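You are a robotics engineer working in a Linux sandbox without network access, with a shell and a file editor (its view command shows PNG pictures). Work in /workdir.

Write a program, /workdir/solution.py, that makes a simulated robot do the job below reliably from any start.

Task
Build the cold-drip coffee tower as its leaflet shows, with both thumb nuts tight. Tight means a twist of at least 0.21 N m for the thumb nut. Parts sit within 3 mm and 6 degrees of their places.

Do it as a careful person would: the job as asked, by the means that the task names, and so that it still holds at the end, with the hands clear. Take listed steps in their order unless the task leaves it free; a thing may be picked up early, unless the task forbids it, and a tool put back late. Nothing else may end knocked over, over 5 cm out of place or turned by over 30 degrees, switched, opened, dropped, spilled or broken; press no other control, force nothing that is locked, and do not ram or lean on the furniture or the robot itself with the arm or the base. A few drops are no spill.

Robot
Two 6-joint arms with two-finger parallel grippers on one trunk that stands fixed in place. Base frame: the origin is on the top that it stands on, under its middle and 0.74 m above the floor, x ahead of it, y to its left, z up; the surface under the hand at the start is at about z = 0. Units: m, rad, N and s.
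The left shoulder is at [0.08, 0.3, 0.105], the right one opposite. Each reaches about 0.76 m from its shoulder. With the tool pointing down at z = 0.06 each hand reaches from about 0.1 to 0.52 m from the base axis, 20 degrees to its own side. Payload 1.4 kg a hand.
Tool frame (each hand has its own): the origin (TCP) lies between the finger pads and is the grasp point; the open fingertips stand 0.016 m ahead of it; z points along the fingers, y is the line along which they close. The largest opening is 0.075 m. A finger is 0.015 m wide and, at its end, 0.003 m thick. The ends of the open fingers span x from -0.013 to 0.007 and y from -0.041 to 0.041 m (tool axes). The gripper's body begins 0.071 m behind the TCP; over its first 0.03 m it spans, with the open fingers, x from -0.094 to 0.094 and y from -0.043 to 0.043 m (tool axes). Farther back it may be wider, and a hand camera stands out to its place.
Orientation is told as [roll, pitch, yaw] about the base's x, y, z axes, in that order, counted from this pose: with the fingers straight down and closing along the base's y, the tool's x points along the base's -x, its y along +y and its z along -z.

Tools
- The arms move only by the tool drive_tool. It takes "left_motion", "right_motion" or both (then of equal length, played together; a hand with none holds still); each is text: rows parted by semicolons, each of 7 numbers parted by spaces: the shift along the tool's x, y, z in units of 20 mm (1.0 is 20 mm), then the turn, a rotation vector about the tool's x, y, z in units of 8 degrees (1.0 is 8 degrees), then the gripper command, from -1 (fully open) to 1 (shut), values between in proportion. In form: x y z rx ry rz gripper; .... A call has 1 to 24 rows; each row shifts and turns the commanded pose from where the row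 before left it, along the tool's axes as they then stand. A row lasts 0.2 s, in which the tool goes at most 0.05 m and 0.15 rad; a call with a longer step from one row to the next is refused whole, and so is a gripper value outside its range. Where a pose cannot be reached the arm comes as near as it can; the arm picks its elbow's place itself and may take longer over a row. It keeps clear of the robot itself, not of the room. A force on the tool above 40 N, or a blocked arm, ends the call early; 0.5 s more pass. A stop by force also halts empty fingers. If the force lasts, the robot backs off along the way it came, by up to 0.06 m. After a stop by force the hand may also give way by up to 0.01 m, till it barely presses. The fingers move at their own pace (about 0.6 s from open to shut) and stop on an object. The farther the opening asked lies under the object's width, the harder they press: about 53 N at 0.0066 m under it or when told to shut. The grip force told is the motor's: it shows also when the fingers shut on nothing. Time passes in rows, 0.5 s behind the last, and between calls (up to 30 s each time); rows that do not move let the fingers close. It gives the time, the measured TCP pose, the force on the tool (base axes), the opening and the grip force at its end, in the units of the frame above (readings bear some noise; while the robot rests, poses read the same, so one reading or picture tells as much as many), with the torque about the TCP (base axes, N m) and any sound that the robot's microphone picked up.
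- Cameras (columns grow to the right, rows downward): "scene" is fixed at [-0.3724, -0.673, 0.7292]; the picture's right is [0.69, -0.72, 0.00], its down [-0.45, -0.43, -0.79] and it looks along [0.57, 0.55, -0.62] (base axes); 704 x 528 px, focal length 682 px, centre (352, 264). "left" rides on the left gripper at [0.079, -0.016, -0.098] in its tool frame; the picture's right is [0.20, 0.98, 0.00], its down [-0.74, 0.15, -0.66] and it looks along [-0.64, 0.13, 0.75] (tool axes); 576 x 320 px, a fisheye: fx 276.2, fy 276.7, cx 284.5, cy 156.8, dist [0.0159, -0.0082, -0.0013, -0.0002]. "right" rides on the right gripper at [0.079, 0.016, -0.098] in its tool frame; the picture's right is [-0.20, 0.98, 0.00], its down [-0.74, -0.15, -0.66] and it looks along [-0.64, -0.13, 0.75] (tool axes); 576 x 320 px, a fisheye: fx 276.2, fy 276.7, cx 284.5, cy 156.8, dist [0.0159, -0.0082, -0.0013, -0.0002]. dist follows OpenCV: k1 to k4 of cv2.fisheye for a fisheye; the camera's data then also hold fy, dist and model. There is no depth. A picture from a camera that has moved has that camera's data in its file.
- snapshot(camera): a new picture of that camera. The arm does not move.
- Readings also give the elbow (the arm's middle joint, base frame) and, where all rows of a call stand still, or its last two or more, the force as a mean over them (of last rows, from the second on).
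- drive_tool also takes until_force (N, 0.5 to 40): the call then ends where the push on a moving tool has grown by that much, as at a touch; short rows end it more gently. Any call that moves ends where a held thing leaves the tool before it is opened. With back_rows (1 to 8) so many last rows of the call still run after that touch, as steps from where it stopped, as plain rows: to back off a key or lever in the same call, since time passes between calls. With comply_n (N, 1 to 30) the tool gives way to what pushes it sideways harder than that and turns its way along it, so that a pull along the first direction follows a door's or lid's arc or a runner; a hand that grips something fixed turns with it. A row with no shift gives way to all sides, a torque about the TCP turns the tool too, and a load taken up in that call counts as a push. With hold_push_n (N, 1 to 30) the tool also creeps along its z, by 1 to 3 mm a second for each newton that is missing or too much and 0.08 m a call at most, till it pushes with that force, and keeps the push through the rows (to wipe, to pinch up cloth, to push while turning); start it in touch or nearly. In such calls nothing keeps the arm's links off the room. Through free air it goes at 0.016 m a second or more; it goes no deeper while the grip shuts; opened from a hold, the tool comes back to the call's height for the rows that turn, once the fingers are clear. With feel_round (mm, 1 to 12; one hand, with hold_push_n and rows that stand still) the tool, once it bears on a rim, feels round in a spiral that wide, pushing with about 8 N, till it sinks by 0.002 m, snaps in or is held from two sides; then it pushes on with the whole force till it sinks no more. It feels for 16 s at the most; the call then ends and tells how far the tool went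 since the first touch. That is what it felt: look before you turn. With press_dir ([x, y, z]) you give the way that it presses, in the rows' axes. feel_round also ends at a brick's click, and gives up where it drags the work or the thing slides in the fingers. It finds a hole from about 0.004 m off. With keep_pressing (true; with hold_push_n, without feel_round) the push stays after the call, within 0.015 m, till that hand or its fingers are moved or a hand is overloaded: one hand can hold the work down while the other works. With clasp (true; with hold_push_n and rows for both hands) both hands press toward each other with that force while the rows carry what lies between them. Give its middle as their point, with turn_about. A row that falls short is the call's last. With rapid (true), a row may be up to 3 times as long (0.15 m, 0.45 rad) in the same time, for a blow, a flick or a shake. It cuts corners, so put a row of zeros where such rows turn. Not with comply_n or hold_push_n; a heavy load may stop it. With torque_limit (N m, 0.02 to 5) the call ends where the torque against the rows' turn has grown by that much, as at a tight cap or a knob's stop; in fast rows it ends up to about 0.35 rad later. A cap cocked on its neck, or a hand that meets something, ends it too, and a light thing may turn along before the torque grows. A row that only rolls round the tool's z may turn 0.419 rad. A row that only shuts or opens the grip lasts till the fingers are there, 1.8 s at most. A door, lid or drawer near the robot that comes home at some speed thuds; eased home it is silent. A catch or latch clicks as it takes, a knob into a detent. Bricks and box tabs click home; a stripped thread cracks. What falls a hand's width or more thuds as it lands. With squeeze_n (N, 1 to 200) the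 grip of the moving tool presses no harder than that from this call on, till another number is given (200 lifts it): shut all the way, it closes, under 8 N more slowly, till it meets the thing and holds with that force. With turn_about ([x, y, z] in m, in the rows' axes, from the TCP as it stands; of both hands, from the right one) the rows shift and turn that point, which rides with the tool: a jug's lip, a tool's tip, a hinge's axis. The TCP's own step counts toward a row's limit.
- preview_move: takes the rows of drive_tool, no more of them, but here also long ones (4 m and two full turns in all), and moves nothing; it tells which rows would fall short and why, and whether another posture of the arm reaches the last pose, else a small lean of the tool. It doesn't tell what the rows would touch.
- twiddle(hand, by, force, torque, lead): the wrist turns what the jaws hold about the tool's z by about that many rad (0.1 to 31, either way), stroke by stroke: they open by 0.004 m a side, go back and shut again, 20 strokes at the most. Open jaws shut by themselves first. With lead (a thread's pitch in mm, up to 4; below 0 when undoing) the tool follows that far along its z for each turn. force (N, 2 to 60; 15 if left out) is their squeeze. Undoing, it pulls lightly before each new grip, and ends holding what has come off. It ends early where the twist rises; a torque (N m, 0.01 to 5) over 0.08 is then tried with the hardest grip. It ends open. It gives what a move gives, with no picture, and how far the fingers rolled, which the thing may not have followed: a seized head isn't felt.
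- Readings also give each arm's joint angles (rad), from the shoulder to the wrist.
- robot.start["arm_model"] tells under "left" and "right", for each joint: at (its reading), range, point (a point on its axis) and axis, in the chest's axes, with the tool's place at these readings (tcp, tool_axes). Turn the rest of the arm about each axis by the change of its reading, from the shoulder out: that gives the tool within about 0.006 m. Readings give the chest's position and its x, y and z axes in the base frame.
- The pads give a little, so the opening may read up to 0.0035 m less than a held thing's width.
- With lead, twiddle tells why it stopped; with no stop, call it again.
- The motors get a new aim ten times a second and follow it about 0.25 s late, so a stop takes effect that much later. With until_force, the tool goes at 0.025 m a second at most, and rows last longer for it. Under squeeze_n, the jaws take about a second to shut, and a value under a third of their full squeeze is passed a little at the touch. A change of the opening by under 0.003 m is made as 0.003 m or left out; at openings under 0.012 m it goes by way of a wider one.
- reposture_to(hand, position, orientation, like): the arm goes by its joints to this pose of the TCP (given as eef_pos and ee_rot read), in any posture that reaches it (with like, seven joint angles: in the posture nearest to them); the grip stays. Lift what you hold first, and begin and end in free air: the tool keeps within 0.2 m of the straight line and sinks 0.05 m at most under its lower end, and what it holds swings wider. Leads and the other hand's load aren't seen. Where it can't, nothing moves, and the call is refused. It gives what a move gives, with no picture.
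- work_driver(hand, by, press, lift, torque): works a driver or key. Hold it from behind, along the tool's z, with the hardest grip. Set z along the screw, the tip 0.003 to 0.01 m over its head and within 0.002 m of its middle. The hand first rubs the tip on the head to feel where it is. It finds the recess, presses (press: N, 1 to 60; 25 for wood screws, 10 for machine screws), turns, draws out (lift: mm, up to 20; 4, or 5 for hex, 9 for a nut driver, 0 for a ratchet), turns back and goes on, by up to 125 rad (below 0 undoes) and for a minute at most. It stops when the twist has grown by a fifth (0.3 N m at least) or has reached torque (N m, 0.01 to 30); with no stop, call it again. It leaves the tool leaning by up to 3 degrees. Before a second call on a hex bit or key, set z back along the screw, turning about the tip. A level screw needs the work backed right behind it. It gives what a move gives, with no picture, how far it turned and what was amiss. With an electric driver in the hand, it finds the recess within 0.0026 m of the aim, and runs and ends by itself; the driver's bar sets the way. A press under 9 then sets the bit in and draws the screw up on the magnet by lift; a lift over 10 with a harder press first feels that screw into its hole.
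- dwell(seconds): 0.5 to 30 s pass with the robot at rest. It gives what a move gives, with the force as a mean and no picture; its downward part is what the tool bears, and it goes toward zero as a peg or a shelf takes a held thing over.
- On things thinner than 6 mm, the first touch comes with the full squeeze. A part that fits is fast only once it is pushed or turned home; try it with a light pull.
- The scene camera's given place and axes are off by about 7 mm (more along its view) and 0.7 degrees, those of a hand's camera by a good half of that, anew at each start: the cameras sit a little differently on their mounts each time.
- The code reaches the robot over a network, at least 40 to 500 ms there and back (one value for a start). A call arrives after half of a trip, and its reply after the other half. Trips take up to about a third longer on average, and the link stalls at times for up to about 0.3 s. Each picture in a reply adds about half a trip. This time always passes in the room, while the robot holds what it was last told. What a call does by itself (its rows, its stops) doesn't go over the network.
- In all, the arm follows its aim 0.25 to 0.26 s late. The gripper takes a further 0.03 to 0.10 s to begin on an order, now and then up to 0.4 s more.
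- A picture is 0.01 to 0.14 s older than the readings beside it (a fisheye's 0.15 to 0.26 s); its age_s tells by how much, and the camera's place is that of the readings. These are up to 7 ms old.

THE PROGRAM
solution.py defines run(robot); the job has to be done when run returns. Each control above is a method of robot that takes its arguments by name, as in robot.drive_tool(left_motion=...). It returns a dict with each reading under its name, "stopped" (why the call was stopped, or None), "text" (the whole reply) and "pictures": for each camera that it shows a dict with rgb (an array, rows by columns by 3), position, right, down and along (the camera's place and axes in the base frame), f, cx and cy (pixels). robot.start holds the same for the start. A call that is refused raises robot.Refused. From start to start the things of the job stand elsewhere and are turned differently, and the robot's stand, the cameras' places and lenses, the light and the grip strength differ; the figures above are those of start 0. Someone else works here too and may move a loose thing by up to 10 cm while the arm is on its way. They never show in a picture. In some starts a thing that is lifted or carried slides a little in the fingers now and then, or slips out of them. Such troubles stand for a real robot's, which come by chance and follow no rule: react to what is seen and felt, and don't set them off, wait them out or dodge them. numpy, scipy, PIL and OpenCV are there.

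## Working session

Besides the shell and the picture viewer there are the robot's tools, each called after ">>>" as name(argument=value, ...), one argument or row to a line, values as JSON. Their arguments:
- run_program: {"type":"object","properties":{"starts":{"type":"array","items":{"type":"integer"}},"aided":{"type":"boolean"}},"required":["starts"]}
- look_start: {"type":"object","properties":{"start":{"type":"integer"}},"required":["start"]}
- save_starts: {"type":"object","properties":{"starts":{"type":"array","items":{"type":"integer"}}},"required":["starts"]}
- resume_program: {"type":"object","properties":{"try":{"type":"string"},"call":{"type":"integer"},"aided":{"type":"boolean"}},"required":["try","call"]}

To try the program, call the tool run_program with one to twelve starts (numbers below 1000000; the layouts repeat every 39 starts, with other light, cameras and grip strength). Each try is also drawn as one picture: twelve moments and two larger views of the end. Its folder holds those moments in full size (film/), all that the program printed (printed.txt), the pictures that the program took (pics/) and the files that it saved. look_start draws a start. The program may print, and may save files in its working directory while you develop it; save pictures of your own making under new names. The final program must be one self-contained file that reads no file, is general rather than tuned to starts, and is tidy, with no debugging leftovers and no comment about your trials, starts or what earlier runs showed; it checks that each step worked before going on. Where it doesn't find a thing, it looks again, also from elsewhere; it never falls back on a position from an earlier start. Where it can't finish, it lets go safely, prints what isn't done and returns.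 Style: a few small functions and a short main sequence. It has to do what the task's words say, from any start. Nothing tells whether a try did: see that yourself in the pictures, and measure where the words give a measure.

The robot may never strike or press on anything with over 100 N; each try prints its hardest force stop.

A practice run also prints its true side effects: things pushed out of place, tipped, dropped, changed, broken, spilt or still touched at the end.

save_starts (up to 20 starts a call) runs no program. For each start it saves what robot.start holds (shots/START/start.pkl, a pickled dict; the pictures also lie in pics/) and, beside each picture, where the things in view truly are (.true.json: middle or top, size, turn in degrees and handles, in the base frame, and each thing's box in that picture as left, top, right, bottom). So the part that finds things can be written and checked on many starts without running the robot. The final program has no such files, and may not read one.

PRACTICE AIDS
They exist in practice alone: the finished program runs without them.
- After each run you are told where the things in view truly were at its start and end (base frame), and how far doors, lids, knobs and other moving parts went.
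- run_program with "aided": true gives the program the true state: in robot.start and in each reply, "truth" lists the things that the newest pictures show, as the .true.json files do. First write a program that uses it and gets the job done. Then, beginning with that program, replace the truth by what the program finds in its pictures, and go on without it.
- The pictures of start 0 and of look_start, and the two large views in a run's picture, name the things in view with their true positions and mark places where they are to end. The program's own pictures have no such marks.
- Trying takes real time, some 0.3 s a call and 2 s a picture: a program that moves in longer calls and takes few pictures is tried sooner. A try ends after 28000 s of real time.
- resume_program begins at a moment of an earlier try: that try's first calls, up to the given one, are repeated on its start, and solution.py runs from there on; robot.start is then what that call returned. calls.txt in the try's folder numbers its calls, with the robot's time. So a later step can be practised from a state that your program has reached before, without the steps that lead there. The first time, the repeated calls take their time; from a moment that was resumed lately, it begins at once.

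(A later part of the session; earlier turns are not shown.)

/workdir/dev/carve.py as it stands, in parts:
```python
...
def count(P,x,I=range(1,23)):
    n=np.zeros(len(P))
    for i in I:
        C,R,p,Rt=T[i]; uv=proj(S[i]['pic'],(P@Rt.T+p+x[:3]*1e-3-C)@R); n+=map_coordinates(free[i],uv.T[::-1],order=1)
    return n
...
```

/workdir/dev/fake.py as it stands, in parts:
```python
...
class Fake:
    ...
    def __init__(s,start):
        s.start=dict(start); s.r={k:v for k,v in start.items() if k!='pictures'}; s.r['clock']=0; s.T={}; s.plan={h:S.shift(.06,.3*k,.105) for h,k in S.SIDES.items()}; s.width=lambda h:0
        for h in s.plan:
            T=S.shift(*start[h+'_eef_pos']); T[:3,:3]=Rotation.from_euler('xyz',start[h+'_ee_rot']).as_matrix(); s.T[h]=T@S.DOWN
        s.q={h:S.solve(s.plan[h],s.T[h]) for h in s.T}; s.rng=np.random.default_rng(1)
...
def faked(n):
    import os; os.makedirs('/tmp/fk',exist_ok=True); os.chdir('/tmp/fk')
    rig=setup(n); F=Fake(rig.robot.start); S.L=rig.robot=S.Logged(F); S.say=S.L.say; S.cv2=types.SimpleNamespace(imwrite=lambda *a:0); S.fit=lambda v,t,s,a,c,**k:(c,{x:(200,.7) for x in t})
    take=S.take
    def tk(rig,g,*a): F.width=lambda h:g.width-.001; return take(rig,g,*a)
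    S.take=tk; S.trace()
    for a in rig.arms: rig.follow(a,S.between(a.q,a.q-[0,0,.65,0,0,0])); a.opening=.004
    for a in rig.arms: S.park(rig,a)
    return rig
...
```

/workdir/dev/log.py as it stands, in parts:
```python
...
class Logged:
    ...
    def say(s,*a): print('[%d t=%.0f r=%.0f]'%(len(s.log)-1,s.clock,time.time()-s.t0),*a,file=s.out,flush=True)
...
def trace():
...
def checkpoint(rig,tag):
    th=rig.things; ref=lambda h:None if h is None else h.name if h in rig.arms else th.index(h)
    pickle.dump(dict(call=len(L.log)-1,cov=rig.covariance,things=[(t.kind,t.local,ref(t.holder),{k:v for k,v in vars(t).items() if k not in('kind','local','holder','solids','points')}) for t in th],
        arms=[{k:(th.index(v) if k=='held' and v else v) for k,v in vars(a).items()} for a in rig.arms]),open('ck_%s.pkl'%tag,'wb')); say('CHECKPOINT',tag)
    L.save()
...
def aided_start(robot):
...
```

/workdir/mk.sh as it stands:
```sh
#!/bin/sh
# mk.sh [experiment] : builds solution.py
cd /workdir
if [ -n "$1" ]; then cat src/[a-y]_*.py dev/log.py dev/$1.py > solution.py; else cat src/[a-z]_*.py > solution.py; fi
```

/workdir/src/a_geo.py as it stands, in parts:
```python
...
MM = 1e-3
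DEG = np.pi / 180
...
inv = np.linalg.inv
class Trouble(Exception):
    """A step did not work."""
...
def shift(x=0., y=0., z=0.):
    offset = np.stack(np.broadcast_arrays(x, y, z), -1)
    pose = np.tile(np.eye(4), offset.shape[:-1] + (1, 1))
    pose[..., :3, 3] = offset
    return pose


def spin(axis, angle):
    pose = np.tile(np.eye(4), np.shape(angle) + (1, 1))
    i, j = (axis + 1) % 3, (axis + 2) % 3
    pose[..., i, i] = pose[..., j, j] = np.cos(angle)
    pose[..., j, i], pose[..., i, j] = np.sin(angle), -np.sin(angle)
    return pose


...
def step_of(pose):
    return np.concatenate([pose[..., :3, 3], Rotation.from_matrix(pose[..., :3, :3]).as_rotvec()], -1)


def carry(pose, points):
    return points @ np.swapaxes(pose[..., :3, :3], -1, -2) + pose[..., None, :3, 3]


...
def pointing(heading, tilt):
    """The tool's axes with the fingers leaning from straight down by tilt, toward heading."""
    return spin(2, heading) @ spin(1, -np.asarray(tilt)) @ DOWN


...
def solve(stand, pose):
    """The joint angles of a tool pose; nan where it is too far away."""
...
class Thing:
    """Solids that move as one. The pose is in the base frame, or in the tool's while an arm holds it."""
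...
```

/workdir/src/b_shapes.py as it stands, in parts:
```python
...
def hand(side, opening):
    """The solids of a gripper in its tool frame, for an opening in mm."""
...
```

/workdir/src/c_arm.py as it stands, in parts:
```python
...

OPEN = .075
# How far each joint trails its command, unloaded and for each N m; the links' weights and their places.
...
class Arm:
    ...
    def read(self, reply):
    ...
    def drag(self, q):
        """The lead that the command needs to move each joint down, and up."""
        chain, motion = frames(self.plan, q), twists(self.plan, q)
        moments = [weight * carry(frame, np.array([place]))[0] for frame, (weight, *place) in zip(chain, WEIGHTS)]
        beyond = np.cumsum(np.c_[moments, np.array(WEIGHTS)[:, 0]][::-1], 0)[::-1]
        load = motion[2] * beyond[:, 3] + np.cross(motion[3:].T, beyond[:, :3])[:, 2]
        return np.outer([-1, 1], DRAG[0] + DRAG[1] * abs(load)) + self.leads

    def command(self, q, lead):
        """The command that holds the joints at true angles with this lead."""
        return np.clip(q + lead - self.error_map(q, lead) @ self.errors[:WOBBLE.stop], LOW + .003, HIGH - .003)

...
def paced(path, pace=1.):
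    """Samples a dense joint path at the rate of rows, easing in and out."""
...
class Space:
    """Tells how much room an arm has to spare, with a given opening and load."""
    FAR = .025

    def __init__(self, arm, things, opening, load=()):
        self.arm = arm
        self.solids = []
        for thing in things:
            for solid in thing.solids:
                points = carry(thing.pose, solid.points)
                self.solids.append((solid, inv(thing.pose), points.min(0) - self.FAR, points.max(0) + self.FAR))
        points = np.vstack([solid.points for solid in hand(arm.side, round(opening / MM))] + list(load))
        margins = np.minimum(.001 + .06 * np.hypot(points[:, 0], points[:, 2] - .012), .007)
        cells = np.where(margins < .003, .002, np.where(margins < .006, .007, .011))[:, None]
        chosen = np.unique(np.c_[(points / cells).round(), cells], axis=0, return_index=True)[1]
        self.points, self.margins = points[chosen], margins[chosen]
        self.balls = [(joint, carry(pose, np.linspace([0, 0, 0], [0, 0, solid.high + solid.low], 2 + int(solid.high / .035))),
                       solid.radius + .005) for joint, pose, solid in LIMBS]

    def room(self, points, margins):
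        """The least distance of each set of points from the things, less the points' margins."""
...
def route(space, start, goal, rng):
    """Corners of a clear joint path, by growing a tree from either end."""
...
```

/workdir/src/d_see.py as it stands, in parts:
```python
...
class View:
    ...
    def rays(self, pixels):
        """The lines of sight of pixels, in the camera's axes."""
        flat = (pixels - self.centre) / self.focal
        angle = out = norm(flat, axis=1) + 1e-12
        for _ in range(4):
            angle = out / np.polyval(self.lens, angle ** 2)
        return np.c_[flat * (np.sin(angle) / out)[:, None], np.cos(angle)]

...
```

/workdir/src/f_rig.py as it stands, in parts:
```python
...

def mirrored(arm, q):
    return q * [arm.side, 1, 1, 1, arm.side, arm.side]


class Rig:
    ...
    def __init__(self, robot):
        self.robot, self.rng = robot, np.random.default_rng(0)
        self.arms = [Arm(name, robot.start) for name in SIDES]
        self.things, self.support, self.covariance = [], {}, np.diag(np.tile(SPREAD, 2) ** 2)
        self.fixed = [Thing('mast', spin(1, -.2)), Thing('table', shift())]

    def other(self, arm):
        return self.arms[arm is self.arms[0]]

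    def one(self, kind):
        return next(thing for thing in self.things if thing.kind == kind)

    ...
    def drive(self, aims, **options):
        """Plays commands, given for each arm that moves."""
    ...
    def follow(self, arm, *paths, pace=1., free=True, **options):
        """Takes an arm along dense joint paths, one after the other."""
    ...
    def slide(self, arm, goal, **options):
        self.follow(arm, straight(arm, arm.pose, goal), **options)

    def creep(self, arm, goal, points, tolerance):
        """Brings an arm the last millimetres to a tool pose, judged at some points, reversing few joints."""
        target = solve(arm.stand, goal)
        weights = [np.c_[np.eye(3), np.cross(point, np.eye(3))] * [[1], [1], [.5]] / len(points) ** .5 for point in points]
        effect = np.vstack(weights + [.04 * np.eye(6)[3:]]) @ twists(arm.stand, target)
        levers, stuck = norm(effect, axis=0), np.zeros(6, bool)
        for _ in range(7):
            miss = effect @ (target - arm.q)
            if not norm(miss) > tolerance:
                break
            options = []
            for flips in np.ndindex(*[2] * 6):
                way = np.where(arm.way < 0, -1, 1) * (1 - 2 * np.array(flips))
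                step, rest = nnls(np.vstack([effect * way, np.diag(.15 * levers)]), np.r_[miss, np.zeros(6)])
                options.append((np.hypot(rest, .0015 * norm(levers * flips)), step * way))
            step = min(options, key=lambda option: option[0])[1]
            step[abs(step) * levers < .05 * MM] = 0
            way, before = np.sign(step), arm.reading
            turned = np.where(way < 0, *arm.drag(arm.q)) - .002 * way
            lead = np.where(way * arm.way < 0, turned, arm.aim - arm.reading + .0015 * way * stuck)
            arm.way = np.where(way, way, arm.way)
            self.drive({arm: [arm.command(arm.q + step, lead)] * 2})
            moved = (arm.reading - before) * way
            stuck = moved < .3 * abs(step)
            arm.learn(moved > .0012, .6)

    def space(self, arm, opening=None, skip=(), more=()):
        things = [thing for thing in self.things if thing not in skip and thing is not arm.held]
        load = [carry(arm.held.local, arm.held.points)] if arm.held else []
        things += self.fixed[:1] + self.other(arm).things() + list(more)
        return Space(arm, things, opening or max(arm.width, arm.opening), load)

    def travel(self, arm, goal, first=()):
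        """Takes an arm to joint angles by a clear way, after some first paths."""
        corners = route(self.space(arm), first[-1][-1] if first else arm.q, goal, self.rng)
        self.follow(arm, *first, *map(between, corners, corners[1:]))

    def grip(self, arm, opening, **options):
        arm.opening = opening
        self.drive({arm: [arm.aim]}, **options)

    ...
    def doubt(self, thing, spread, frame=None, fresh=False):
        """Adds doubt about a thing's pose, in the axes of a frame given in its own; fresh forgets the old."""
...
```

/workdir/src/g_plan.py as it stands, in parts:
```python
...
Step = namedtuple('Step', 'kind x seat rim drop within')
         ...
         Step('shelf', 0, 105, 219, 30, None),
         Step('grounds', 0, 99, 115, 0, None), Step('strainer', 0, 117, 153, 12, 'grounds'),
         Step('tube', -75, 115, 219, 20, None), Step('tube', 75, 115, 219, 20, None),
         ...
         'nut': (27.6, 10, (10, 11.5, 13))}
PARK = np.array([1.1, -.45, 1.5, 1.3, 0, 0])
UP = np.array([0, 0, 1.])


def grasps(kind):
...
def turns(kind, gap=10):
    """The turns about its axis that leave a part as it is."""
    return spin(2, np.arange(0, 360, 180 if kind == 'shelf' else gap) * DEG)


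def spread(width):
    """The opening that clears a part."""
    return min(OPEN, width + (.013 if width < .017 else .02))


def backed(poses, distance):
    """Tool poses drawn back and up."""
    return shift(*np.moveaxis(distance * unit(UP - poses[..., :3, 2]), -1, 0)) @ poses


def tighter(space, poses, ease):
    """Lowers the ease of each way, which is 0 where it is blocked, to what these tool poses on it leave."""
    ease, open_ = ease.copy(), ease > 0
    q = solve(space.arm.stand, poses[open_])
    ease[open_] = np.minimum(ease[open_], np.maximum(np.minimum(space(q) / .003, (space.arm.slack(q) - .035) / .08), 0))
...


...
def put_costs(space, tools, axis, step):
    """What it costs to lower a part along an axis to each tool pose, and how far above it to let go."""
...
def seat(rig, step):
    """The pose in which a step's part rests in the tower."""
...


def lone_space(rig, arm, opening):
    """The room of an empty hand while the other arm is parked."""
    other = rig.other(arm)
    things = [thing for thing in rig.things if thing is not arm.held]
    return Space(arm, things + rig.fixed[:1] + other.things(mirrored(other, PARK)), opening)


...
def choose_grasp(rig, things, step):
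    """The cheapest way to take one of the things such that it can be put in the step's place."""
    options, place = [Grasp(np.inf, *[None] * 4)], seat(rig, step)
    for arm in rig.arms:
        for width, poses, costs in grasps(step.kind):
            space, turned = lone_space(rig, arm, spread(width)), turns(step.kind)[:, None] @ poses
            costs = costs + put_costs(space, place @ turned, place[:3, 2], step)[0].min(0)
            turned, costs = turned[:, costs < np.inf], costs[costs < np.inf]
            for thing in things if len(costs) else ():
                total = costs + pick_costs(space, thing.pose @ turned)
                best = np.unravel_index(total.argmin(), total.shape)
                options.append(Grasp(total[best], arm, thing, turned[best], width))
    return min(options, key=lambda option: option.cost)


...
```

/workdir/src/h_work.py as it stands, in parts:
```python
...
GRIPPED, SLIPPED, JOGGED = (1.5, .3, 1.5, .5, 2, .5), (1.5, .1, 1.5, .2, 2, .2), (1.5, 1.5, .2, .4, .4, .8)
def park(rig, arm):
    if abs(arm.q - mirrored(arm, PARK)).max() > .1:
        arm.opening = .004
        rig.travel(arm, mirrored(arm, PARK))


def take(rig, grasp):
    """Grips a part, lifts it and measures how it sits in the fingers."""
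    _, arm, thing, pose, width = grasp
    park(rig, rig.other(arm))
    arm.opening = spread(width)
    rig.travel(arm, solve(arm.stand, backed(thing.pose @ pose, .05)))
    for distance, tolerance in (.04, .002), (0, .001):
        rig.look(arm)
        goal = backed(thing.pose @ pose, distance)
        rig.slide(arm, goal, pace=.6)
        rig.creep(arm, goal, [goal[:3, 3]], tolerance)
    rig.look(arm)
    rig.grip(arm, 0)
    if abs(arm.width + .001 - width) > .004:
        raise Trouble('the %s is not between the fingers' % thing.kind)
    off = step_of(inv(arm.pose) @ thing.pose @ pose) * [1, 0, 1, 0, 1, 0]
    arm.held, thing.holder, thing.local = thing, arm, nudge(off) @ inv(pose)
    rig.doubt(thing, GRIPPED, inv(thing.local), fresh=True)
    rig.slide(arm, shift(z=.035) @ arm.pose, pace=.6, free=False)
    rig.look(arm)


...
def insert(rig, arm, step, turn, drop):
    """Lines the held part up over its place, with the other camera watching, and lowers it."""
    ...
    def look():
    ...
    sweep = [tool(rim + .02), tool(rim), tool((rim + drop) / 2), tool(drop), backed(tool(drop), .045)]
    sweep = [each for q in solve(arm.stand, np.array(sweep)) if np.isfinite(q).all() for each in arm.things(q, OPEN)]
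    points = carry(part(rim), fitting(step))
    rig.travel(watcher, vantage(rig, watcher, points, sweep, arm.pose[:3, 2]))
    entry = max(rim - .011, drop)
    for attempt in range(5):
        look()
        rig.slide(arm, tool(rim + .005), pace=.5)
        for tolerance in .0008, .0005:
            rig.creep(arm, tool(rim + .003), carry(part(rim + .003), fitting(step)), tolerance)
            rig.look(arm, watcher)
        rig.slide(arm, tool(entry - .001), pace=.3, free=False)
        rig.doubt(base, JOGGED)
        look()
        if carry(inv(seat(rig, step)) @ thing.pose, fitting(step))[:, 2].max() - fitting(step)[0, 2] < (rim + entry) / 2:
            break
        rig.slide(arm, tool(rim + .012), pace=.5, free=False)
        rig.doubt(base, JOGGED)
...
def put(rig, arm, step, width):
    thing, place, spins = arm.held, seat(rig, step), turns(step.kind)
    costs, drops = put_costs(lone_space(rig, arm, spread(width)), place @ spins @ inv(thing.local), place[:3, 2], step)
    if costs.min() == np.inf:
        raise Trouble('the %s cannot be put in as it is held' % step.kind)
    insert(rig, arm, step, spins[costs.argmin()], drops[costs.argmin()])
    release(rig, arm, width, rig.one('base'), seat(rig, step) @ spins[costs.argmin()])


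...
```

```bash
cd /workdir; python3 - <<'E'
import re
def sub(f,a,b):
    s=open(f).read(); assert s.count(a)==1,(f,a,s.count(a)); open(f,'w').write(s.replace(a,b))
sub('src/c_arm.py','''with a given opening and load."""''','''with its fingers at any of some openings and with a load."""''')
sub('src/c_arm.py','def __init__(self, arm, things, opening, load=()):','def __init__(self, arm, things, openings, load=()):')
sub('src/c_arm.py','for solid in hand(arm.side, round(opening / MM))] + list(load))','for opening in openings for solid in hand(arm.side, round(opening / MM))] + list(load))')
sub('src/f_rig.py','''    def space(self, arm, opening=None, skip=(), more=()):
        things = [thing for thing in self.things if thing not in skip and thing is not arm.held]
        load = [carry(arm.held.local, arm.held.points)] if arm.held else []
        things += self.fixed[:1] + self.other(arm).things() + list(more)
        return Space(arm, things, opening or max(arm.width, arm.opening), load)

    def travel(self, arm, goal, first=()):
        """Takes an arm to joint angles by a clear way, after some first paths."""
        corners = route(self.space(arm), first[-1][-1] if first else arm.q, goal, self.rng)
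        self.follow(arm, *first, *map(between, corners, corners[1:]))
''','''    def space(self, arm, openings=None, more=()):
        things = [thing for thing in self.things if thing is not arm.held]
        load = [carry(arm.held.local, arm.held.points)] if arm.held else []
        things += self.fixed[1:] + self.other(arm).things() + list(more)
        return Space(arm, things, [arm.width] if openings is None else openings, load)

    def travel(self, arm, goal, opening=None):
        """Takes an arm to joint angles by a clear way; the fingers move only where they have room."""
        if opening and abs(opening - arm.opening) > MM:
            here, there = self.space(arm, np.linspace(arm.width, opening, 4))(np.array([arm.q, goal]))
            if here < .003:
                self.travel(arm, goal if there > .003 else mirrored(arm, PARK))
            self.grip(arm, opening)
        if abs(goal - arm.q).max() > .04:
            corners = route(self.space(arm), arm.q, goal, self.rng)
            self.follow(arm, *map(between, corners, corners[1:]))
''')
sub('src/f_rig.py',"[Thing('mast', spin(1, -.2)), Thing('table', shift())]","[Thing('table', shift()), Thing('mast', spin(1, -.2))]")
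sub('src/f_rig.py','''def mirrored(''','''PARK = np.array([1.1, -.45, 1.5, 1.3, 0, 0])


def mirrored(''')
sub('src/f_rig.py',''']])


PARK''',''']])
PARK''')
sub('src/f_rig.py','for _ in range(7):','for _ in range(4):')
sub('src/f_rig.py','''            arm.way = np.where(way, way, arm.way)
            self.drive({arm: [arm.command(arm.q + step, lead)] * 2})''','''            lead = np.clip(lead, *arm.drag(arm.q) + [[-.012], [.012]])
            arm.way = np.where(way, way, arm.way)
            self.drive({arm: [arm.command(arm.q + step, lead)] * 2})''')
sub('src/f_rig.py','[[1], [1], [.5]]','[[1], [1], [.4]]')
sub('src/c_arm.py','OPEN = .075','OPEN, SHUT = .075, .004')
sub('src/f_rig.py','arm.opening = .004','arm.opening = SHUT')
sub('src/g_plan.py','PARK = np.array([1.1, -.45, 1.5, 1.3, 0, 0])\n','')
sub('src/g_plan.py',"Step('strainer', 0, 117,","Step('strainer', 0, 119.5,")
sub('src/g_plan.py','def lone_space(rig, arm, opening):','def lone_space(rig, arm, *openings):')
sub('src/g_plan.py','things + rig.fixed[:1] + other.things(mirrored(other, PARK)), opening)','things + rig.fixed[1:] + other.things(mirrored(other, PARK), SHUT), openings)')
sub('src/g_plan.py','''            space, turned = lone_space(rig, arm, spread(width)), turns(step.kind)[:, None] @ poses
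            costs = costs + put_costs(space, place @ turned, place[:3, 2], step)[0].min(0)''','''            space, turned = lone_space(rig, arm, spread(width)), turns(step.kind)[:, None] @ poses
            costs = costs + put_costs(lone_space(rig, arm, width, spread(width)), place @ turned, place[:3, 2], step)[0].min(0)''')
sub('src/h_work.py','''    if abs(arm.q - mirrored(arm, PARK)).max() > .1:
        arm.opening = .004
        rig.travel(arm, mirrored(arm, PARK))''','''    rig.travel(arm, mirrored(arm, PARK), SHUT)''')
sub('src/h_work.py','''    arm.opening = spread(width)
    rig.travel(arm, solve(arm.stand, backed(thing.pose @ pose, .05)))''','''    rig.travel(arm, solve(arm.stand, backed(thing.pose @ pose, .05)), spread(width))''')
sub('src/h_work.py','lone_space(rig, arm, spread(width)), place @ spins','lone_space(rig, arm, width, spread(width)), place @ spins')
sub('src/h_work.py','''        for tolerance in .0008, .0005:
''','''        for tolerance in .001, .0007:
''')
E
cat > dev/x4.py <<'E'
def longest(good):
    """The start and length of the longest unbroken run in a cycle."""
    lengths = [np.argmin(np.r_[np.roll(good, -i), False]) for i in range(len(good))]
    return np.argmax(lengths), np.max(lengths)
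CLOCK = spin(2, -np.arange(0, 360, 5) * DEG)
def sweeps(rig, arm, place, poses):
    tools = place @ CLOCK @ poses[:, None]
    ease = tighter(lone_space(rig, arm, .0276, .042), tools, np.full(tools.shape[:-2], 9.))
    return [longest(each > .5) for each in ease]
def state(rig, arm, tag):
    r = [e[2] for e in L.log if 'left_force' in e[2]][-1]; T = L.truth or []
    n = min([t for t in T if t['name'] == 'thumb nut'], key=lambda t: -t['centre'][2], default=None); b = [t for t in T if t['name'] == 'tower base']
    say(tag, 'w %.1f' % (arm.width / MM), r[arm.name + '_grasp_force'], 'F', r[arm.name + '_force'], 'M', r[arm.name + '_wrist_torque'], 'lead', ((arm.aim - arm.reading) * 1e3).round().tolist(),
        '| nut', n and (n['centre'], n['yaw'], n['tilt']), 'base', b and (b[0]['centre'], b[0]['yaw'], b[0]['tilt']))
def nut_on(rig, step, strokes):
    g = choose_grasp(rig, [t for t in rig.things if t.kind == 'nut' and not t.holder], step); take(rig, g); arm, nut, base = g.arm, g.thing, rig.one('base')
    (i, n), = sweeps(rig, arm, seat(rig, step), inv(nut.local)[None]); say('first sweep', n * 5)
    insert(rig, arm, step, CLOCK[i], 0.); state(rig, arm, 'set')
    def stroke(start, angle, pitch, **k):
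        a = np.linspace(0, angle, 40)
        rig.follow(arm, solve(arm.stand, start @ shift(z=-pitch * a / 2 / np.pi) @ spin(2, -a) @ inv(start) @ arm.pose), free=False, **k)
    here = lambda: base.pose @ shift(step.x * MM, 0, (inv(base.pose) @ nut.pose)[2, 3])
    stroke(here(), (n - 1) * 5 * DEG, .003, pace=.7); rig.doubt(nut, SLIPPED, inv(nut.local)); rig.doubt(base, JOGGED); rig.look(*rig.arms); state(rig, arm, 'turned')
    pose = here(); rig.grip(arm, .042); arm.held, nut.holder, nut.local = None, base, inv(base.pose) @ pose; rig.doubt(nut, (.3, .3, 1, 1, 1, .5), fresh=True); rig.doubt(base, JOGGED); rig.look(*rig.arms); state(rig, arm, 'let go')
    checkpoint(rig, 'n%d' % step.x)
    poses = np.array([shift(z=.0115) @ pointing(0, t * DEG) @ shift(MM, 0, -.01) for t in range(30, 75, 5)])
    runs = sweeps(rig, arm, here(), poses); say('sweeps', [5 * int(r[1]) for r in runs]); j = np.argmax([r[1] for r in runs]); i, n = runs[j]
    for k in range(strokes):
        goal = lambda: here() @ CLOCK[i] @ poses[j]
        d = step_of(inv(here()) @ arm.pose @ inv(poses[j]) @ inv(CLOCK[i]) ) if k else None
        if k: stroke(here(), -(n - 1) * 5 * DEG, 0)
        else: rig.slide(arm, backed(arm.pose, .03)); rig.travel(arm, solve(arm.stand, backed(goal(), .03))); rig.slide(arm, goal(), pace=.6)
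        rig.look(arm); rig.creep(arm, goal(), [goal()[:3, 3]], .001)
        rig.grip(arm, 0, squeeze_n=15); state(rig, arm, 'shut %d' % k)
        stroke(here(), (n - 1) * 5 * DEG, .00125); 
        rig.doubt(nut, (.05, .05, .7, .1, .1, .1)); rig.doubt(base, JOGGED); rig.look(arm); state(rig, arm, 'turned %d' % k)
        rig.grip(arm, .042); rig.doubt(base, JOGGED)
def main(robot):
    trace(); rig = aided_start(robot); nut_on(rig, Step('nut', -75, 216.5, 219, 0, None), 10)
E
sed -i 's/for a in rig.arms: rig.follow(a,S.between(a.q,a.q-\[0,0,.65,0,0,0\])); a.opening=.004/for a in rig.arms: rig.follow(a,S.between(a.q,a.q-[0,0,.65,0,0,0])); rig.grip(a,.004)/' dev/fake.py
cat > /tmp/t.py <<'E'
import sys; sys.path.insert(0,'/workdir/dev')
from fake import *
exec(open('/workdir/dev/x4.py').read(),S.__dict__)
rig=faked(35); S.nut_on(rig,S.Step('nut',-75,216.5,219,0,None),2)
E
python3 /tmp/t.py; cut -c1-160 /tmp/fk/out.txt | tail -42
```

```text
[2 t=4 r=0]   grip 4.0 -> 4.0 0.0
[4 t=8 r=0]   grip 4.0 -> 4.0 0.0
[6 t=16 r=2] TAKE nut right cost 3.0 at [ 0.      6.5549 20.6179] t 35
[7 t=17 r=2]   grip 47.6 -> 47.6 0.0
[9 t=22 r=2]   look r nut 200/0.70 
[10 t=24 r=2]   slide miss [ 0.1 -0.  -0.7] F [0.3, 0.4, 0.1]
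[10 t=24 r=2]   creep 0 miss [[0.1, -0.0, -0.7]]
[11 t=24 r=2]   look r nut 200/0.70 
[12 t=27 r=2]   slide miss [ 0.1 -0.6 -1.6] F [0.3, 0.4, 0.1]
[12 t=27 r=2]   creep 0 miss [[0.1, -0.6, -1.6]]
[13 t=27 r=2]   look r nut 200/0.70 
[14 t=28 r=2]   grip 0.0 -> 26.6 0.0
[15 t=30 r=2]   slide miss [1.4 0.5 3.4] F [0.3, 0.4, 0.1]
[16 t=30 r=2]   look r nut 200/0.70 
[16 t=30 r=2]   held off plan [-2.0, -0.0, -1.6, 0.0, -0.3, 0.0]
[16 t=30 r=2] first sweep 100
[16 t=30 r=2]  INSERT Step(kind='nut', x=-75, seat=216.5, rim=219, drop=0, within=None) drop 0.0
[21 t=41 r=2]   look rl nut 200/0.70  | at [-75.8   0.4 239.4] lean [ 0.2 -0.2]  | base 200/0.70 
[22 t=44 r=2]   slide miss [-1.  -0.3  1.6] F [0.3, 0.4, 0.1]
[23 t=45 r=2]   creep 1 miss [[-0.9, -0.3, 0.1]]
[25 t=45 r=2]   look rl nut 200/0.70  | at [-74.7  -0.9 222.1] lean [-0.2  0.4]  | base 200/0.70 
[26 t=47 r=2]   creep 1 miss [[-0.1, 0.2, 0.3]]
[28 t=47 r=2]   look rl nut 200/0.70  | at [-75.2  -0.1 222.3] lean [-0.  0.]  | base 200/0.70 
[29 t=50 r=2]   slide miss [-0.2 -0.4  1.3] F [0.3, 0.4, 0.1]
[31 t=50 r=2]   look rl nut 200/0.70  | at [-74.6  -0.1 216.8] lean [ 0.1 -0.3]  | base 200/0.70 
[31 t=50 r=2] set w 26.6 0.0 F [0.3, 0.4, 0.1] M [0.01, 0.03, -0.01] lead [3.0, -14.0, 15.0, -14.0, 14.0, 15.0] | nut None base []
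[35 t=58 r=2]   look lr nut 200/0.70  | at [-76.    0.4 216.6] lean [-0.1 -0.2]  | base 200/0.70 
[35 t=58 r=2] turned w 26.6 0.0 F [0.3, 0.4, 0.1] M [0.01, 0.03, -0.01] lead [8.0, 12.0, -12.0, 15.0, 14.0, 13.0] | nut None base []
[36 t=60 r=2]   grip 42.0 -> 42.0 0.0
[38 t=60 r=2]   look lr nut 200/0.70  | at [-75.    0.  216.6] lean [0. 0.]  | base 200/0.70 
[38 t=60 r=2] let go w 42.0 0.0 F [0.3, 0.4, 0.1] M [0.01, 0.03, -0.01] lead [6.0, 12.0, -12.0, 13.0, 14.0, 13.0] | nut None base []
[38 t=60 r=2] CHECKPOINT n-75
[38 t=60 r=3] sweeps [0, 0, 0, 0, 0, 0, 0, 0, 0]
[39 t=62 r=3]   slide miss [ 7.1 11.4  3.8] F [0.3, 0.4, 0.1]
numpy/linalg/_linalg.py:2431: RuntimeWarning: invalid value encountered in det
  r = _umath_linalg.det(a, signature=signature)
Traceback (most recent call last):
  File "/tmp/t.py", line 4, in <module>
    rig=faked(35); S.nut_on(rig,S.Step('nut',-75,216.5,219,0,None),2)
                   ~~~~~~~~^^^^^^^^^^^^^^^^^^^^^^^^^^^^^^^^^^^^^^^^^^
  File "<string>", line 32, in nut_on
  File "/workdir/dev/log.py", line 50, in g
    r=f(*a,**k)
  File "/workdir/src/f_rig.py", line 79, in slide
    self.follow(arm, straight(arm, arm.pose, goal), **options)
    ~~~~~~~~~~~^^^^^^^^^^^^^^^^^^^^^^^^^^^^^^^^^^^^^^^^^^^^^^^
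  File "/workdir/src/f_rig.py", line 71, in follow
    path = np.vstack([paced(each, pace) for each in paths])
                      ~~~~~^^^^^^^^^^^^
  File "/workdir/src/c_arm.py", line 109, in paced
    steps = step_of(inv(poses[:-1]) @ poses[1:])
  File "/workdir/src/a_geo.py", line 57, in step_of
    return np.concatenate([pose[..., :3, 3], Rotation.from_matrix(pose[..., :3, :3]).as_rotvec()], -1)
                                             ~~~~~~~~~~~~~~~~~~~~^^^^^^^^^^^^^^^^^^^
  File "scipy/spatial/transform/_rotation.pyx", line 1159, in scipy.spatial.transform._rotation.Rotation.from_matrix
numpy.linalg.LinAlgError: SVD did not converge
```

```bash
cd /workdir; cat > dev/sub.py <<'E'
def sub(f,a,b):
    f='/workdir/'+f; s=open(f).read(); assert s.count(a)==1,(f,a,s.count(a)); open(f,'w').write(s.replace(a,b))
E
python3 - <<'E'
import sys; sys.path.insert(0,'dev')
from sub import sub
sub('src/f_rig.py','''        path = np.vstack([paced(each, pace) for each in paths])
        if not np.isfinite(path).all():
            raise Trouble('a pose is out of reach')
''','''        if not np.isfinite(np.vstack(paths)).all():
            raise Trouble('a pose is out of reach')
        path = np.vstack([paced(each, pace) for each in paths])
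''')
sub('src/g_plan.py','def lone_space(rig, arm, *openings):','def lone_space(rig, arm, *openings, skip=None):')
sub('src/g_plan.py','if thing is not arm.held]\n    return Space','if thing not in (arm.held, skip)]\n    return Space')
sub('dev/x4.py','def sweeps(rig, arm, place, poses):','def sweeps(rig, arm, place, poses, nut=None):')
sub('dev/x4.py','.0276, .042)','.0276, .042, skip=nut)')
sub('dev/x4.py','here(), poses);','here(), poses, nut);')
E
python3 /tmp/t.py; cut -c1-160 /tmp/fk/out.txt | tail -16; ./mk.sh x4
```

```text
[22 t=44 r=3]   slide miss [-1.  -0.3  1.6] F [0.3, 0.4, 0.1]
[23 t=45 r=3]   creep 1 miss [[-0.9, -0.3, 0.1]]
[25 t=45 r=3]   look rl nut 200/0.70  | at [-74.7  -0.9 222.1] lean [-0.2  0.4]  | base 200/0.70 
[26 t=47 r=3]   creep 1 miss [[-0.1, 0.2, 0.3]]
[28 t=47 r=3]   look rl nut 200/0.70  | at [-75.2  -0.1 222.3] lean [-0.  0.]  | base 200/0.70 
[29 t=50 r=3]   slide miss [-0.2 -0.4  1.3] F [0.3, 0.4, 0.1]
[31 t=50 r=3]   look rl nut 200/0.70  | at [-74.6  -0.1 216.8] lean [ 0.1 -0.3]  | base 200/0.70 
[31 t=50 r=3] set w 26.6 0.0 F [0.3, 0.4, 0.1] M [0.01, 0.03, -0.01] lead [3.0, -14.0, 15.0, -14.0, 14.0, 15.0] | nut None base []
[35 t=58 r=3]   look lr nut 200/0.70  | at [-76.    0.4 216.6] lean [-0.1 -0.2]  | base 200/0.70 
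[35 t=58 r=3] turned w 26.6 0.0 F [0.3, 0.4, 0.1] M [0.01, 0.03, -0.01] lead [8.0, 12.0, -12.0, 15.0, 14.0, 13.0] | nut None base []
[36 t=60 r=3]   grip 42.0 -> 42.0 0.0
[38 t=60 r=3]   look lr nut 200/0.70  | at [-75.    0.  216.6] lean [0. 0.]  | base 200/0.70 
[38 t=60 r=3] let go w 42.0 0.0 F [0.3, 0.4, 0.1] M [0.01, 0.03, -0.01] lead [6.0, 12.0, -12.0, 13.0, 14.0, 13.0] | nut None base []
[38 t=60 r=3] CHECKPOINT n-75
[38 t=60 r=3] sweeps [90, 100, 110, 120, 100, 100, 105, 105, 105]
[39 t=62 r=3]   slide miss [ 7.1 11.4  3.8] F [0.3, 0.4, 0.1]Traceback (most recent call last):
  File "/tmp/t.py", line 4, in <module>
    rig=faked(35); S.nut_on(rig,S.Step('nut',-75,216.5,219,0,None),2)
                   ~~~~~~~~^^^^^^^^^^^^^^^^^^^^^^^^^^^^^^^^^^^^^^^^^^
  File "<string>", line 32, in nut_on
  File "/workdir/src/f_rig.py", line 122, in travel
    corners = route(self.space(arm), arm.q, goal, self.rng)
  File "/workdir/src/c_arm.py", line 207, in route
    raise Trouble('no clear way for the %s arm' % space.arm.name)
S.Trouble: no clear way for the right arm
```

```bash
cd /workdir; python3 - <<'E'
import sys; sys.path.insert(0,'dev')
from sub import sub
sub('dev/x4.py','''        d = step_of(inv(here()) @ arm.pose @ inv(poses[j]) @ inv(CLOCK[i]) ) if k else None
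        if k: stroke(here(), -(n - 1) * 5 * DEG, 0)
        else: rig.slide(arm, backed(arm.pose, .03)); rig.travel(arm, solve(arm.stand, backed(goal(), .03))); rig.slide(arm, goal(), pace=.6)
''','''        rig.slide(arm, goal(), pace=1.2)
''')
E
python3 /tmp/t.py; cut -c1-160 /tmp/fk/out.txt | tail -16; ./mk.sh x4
```

```text
[39 t=65 r=2]   slide miss [-0.2  0.   0.5] F [0.3, 0.4, 0.1]
[40 t=65 r=2]   look r nut 200/0.70  | at [-75.    0.  216.6] lean [0. 0.]  | base 200/0.70 
[40 t=65 r=2]   creep 0 miss [[-0.2, 0.0, 0.5]]
[41 t=66 r=2]   grip 0.0 -> 26.6 0.0
[41 t=66 r=2] shut 0 w 26.6 0.0 F [0.3, 0.4, 0.1] M [0.01, 0.03, -0.01] lead [-7.0, 12.0, -14.0, 13.0, -14.0, -13.0] | nut None base []
[43 t=72 r=2]   look r nut 200/0.70  | at [-75.    0.  216.6] lean [0. 0.]  | base 200/0.70 
[43 t=72 r=2] turned 0 w 26.6 0.0 F [0.3, 0.4, 0.1] M [0.01, 0.03, -0.01] lead [7.0, 13.0, -16.0, 15.0, 14.0, 12.0] | nut None base []
[44 t=73 r=2]   grip 42.0 -> 42.0 0.0
[45 t=78 r=3]   slide miss [0.7 0.  1.1] F [0.3, 0.4, 0.1]
[46 t=78 r=3]   look r nut 200/0.70  | at [-75.    0.  216.6] lean [0. 0.]  | base 200/0.70 
[46 t=78 r=3]   creep 0 miss [[0.7, 0.0, 1.1]]
[47 t=79 r=3]   grip 0.0 -> 26.6 0.0
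[47 t=79 r=3] shut 1 w 26.6 0.0 F [0.3, 0.4, 0.1] M [0.01, 0.03, -0.01] lead [-6.0, 14.0, -13.0, 14.0, -15.0, -14.0] | nut None base []
[49 t=85 r=3]   look r nut 200/0.70  | at [-75.    0.  216.6] lean [0. 0.]  | base 200/0.70 
[49 t=85 r=3] turned 1 w 26.6 0.0 F [0.3, 0.4, 0.1] M [0.01, 0.03, -0.01] lead [7.0, 14.0, -16.0, 14.0, 14.0, 14.0] | nut None base []
[50 t=86 r=3]   grip 42.0 -> 42.0 0.0
```

>>> run_program(
  starts=[35,12],
  aided=true,
)

```text
start 35: the program ran to its end; ended at 108 s after 59 calls; force stops 0; side effects: dripper nut1 is still touched; picture: runs/013_start35/film.png
truly, at the start (base frame, m): tower base middle [0.294, -0.113, 0.12], turned -90.0 degrees; coffee carafe middle [0.402, 0.022, 0.043], turned 79.0 degrees; spacer tube middle [0.228, -0.283, 0.05], turned -90.0 degrees; spacer tube middle [0.293, -0.283, 0.05], turned -90.0 degrees; spacer tube middle [0.228, -0.343, 0.05], turned -90.0 degrees; spacer tube middle [0.293, -0.343, 0.05], turned -90.0 degrees; tower shelf middle [0.216, 0.147, 0.015], turned -90.0 degrees; tower shelf middle [0.316, 0.146, 0.015], turned -90.0 degrees; grounds cylinder middle [0.267, 0.288, 0.037], turned 97.0 degrees; coffee strainer middle [0.427, 0.209, 0.033], turned -171.0 degrees; water flask middle [0.418, -0.441, 0.05], turned 109.0 degrees; flask lid middle [0.482, -0.248, 0.025], turned 88.0 degrees; thumb nut middle [0.173, -0.167, 0.017], turned 170.0 degrees; thumb nut middle [0.415, -0.166, 0.017], turned 152.0 degrees; blue work board middle [0.329, -0.114, 0.016], turned -90.0 degrees; coffee tower leaflet middle [0.603, 0.17, 0.133], turned -90.0 degrees
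truly, at the end (base frame, m): tower base middle [0.294, -0.113, 0.12], turned -90.0 degrees; coffee carafe middle [0.402, 0.022, 0.043], turned 79.0 degrees; spacer tube middle [0.228, -0.283, 0.05], turned -90.0 degrees; spacer tube middle [0.293, -0.283, 0.05], turned -90.0 degrees; spacer tube middle [0.228, -0.343, 0.05], turned -90.0 degrees; spacer tube middle [0.293, -0.343, 0.05], turned -90.0 degrees; tower shelf middle [0.216, 0.147, 0.015], turned -90.0 degrees; tower shelf middle [0.316, 0.146, 0.015], turned -90.0 degrees; grounds cylinder middle [0.267, 0.288, 0.037], turned 97.0 degrees; coffee strainer middle [0.427, 0.209, 0.033], turned -171.0 degrees; water flask middle [0.418, -0.441, 0.05], turned 109.0 degrees; flask lid middle [0.482, -0.248, 0.025], turned 88.0 degrees; thumb nut middle [0.173, -0.167, 0.017], turned 170.0 degrees; thumb nut middle [0.412, -0.167, 0.048], turned 152.0 degrees; blue work board middle [0.329, -0.114, 0.016], turned -90.0 degrees; coffee tower leaflet middle [0.603, 0.17, 0.133], turned -90.0 degrees

start 12: the program ran to its end; ended at 300 s after 165 calls; force stops 0; side effects: none; picture: runs/013_start12/film.png
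truly, at the start (base frame, m): tower base middle [0.3, -0.01, 0.12], turned -90.0 degrees; coffee carafe middle [0.453, 0.055, 0.043], turned -75.0 degrees; spacer tube middle [0.235, -0.18, 0.05], turned -90.0 degrees; spacer tube middle [0.3, -0.18, 0.05], turned -90.0 degrees; spacer tube middle [0.235, -0.24, 0.05], turned -90.0 degrees; spacer tube middle [0.3, -0.24, 0.05], turned -90.0 degrees; tower shelf middle [0.164, -0.05, 0.014], turned -78.0 degrees; tower shelf middle [0.228, 0.29, 0.015], turned -47.0 degrees; grounds cylinder middle [0.44, 0.316, 0.037], turned -112.0 degrees; coffee strainer middle [0.453, 0.403, 0.033], turned -23.0 degrees; water flask middle [0.419, -0.048, 0.05], turned -88.0 degrees; flask lid middle [0.231, -0.313, 0.025], turned -166.0 degrees; thumb nut middle [0.39, -0.369, 0.017], turned -97.0 degrees; thumb nut middle [0.341, -0.226, 0.017], turned -113.0 degrees; coffee tower leaflet middle [0.603, 0.27, 0.133], turned -90.0 degrees; blue work board middle [0.335, -0.01, 0.016], turned -90.0 degrees
truly, at the end (base frame, m): tower base middle [0.298, -0.009, 0.12], turned -89.0 degrees; coffee carafe middle [0.453, 0.055, 0.043], turned -75.0 degrees; spacer tube middle [0.235, -0.18, 0.05], turned -90.0 degrees; spacer tube middle [0.3, -0.18, 0.05], turned -90.0 degrees; spacer tube middle [0.235, -0.24, 0.05], turned -90.0 degrees; spacer tube middle [0.3, -0.24, 0.05], turned -90.0 degrees; tower shelf middle [0.164, -0.05, 0.014], turned -78.0 degrees; tower shelf middle [0.228, 0.29, 0.015], turned -47.0 degrees; grounds cylinder middle [0.44, 0.316, 0.037], turned -112.0 degrees; coffee strainer middle [0.453, 0.403, 0.033], turned -23.0 degrees; water flask middle [0.419, -0.048, 0.05], turned -88.0 degrees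; flask lid middle [0.231, -0.313, 0.025], turned -166.0 degrees; thumb nut middle [0.296, 0.066, 0.227], turned 79.0 degrees; thumb nut middle [0.341, -0.226, 0.017], turned -113.0 degrees; blue work board middle [0.335, -0.01, 0.016], turned -90.0 degrees; coffee tower leaflet middle [0.603, 0.27, 0.133], turned -90.0 degrees
```

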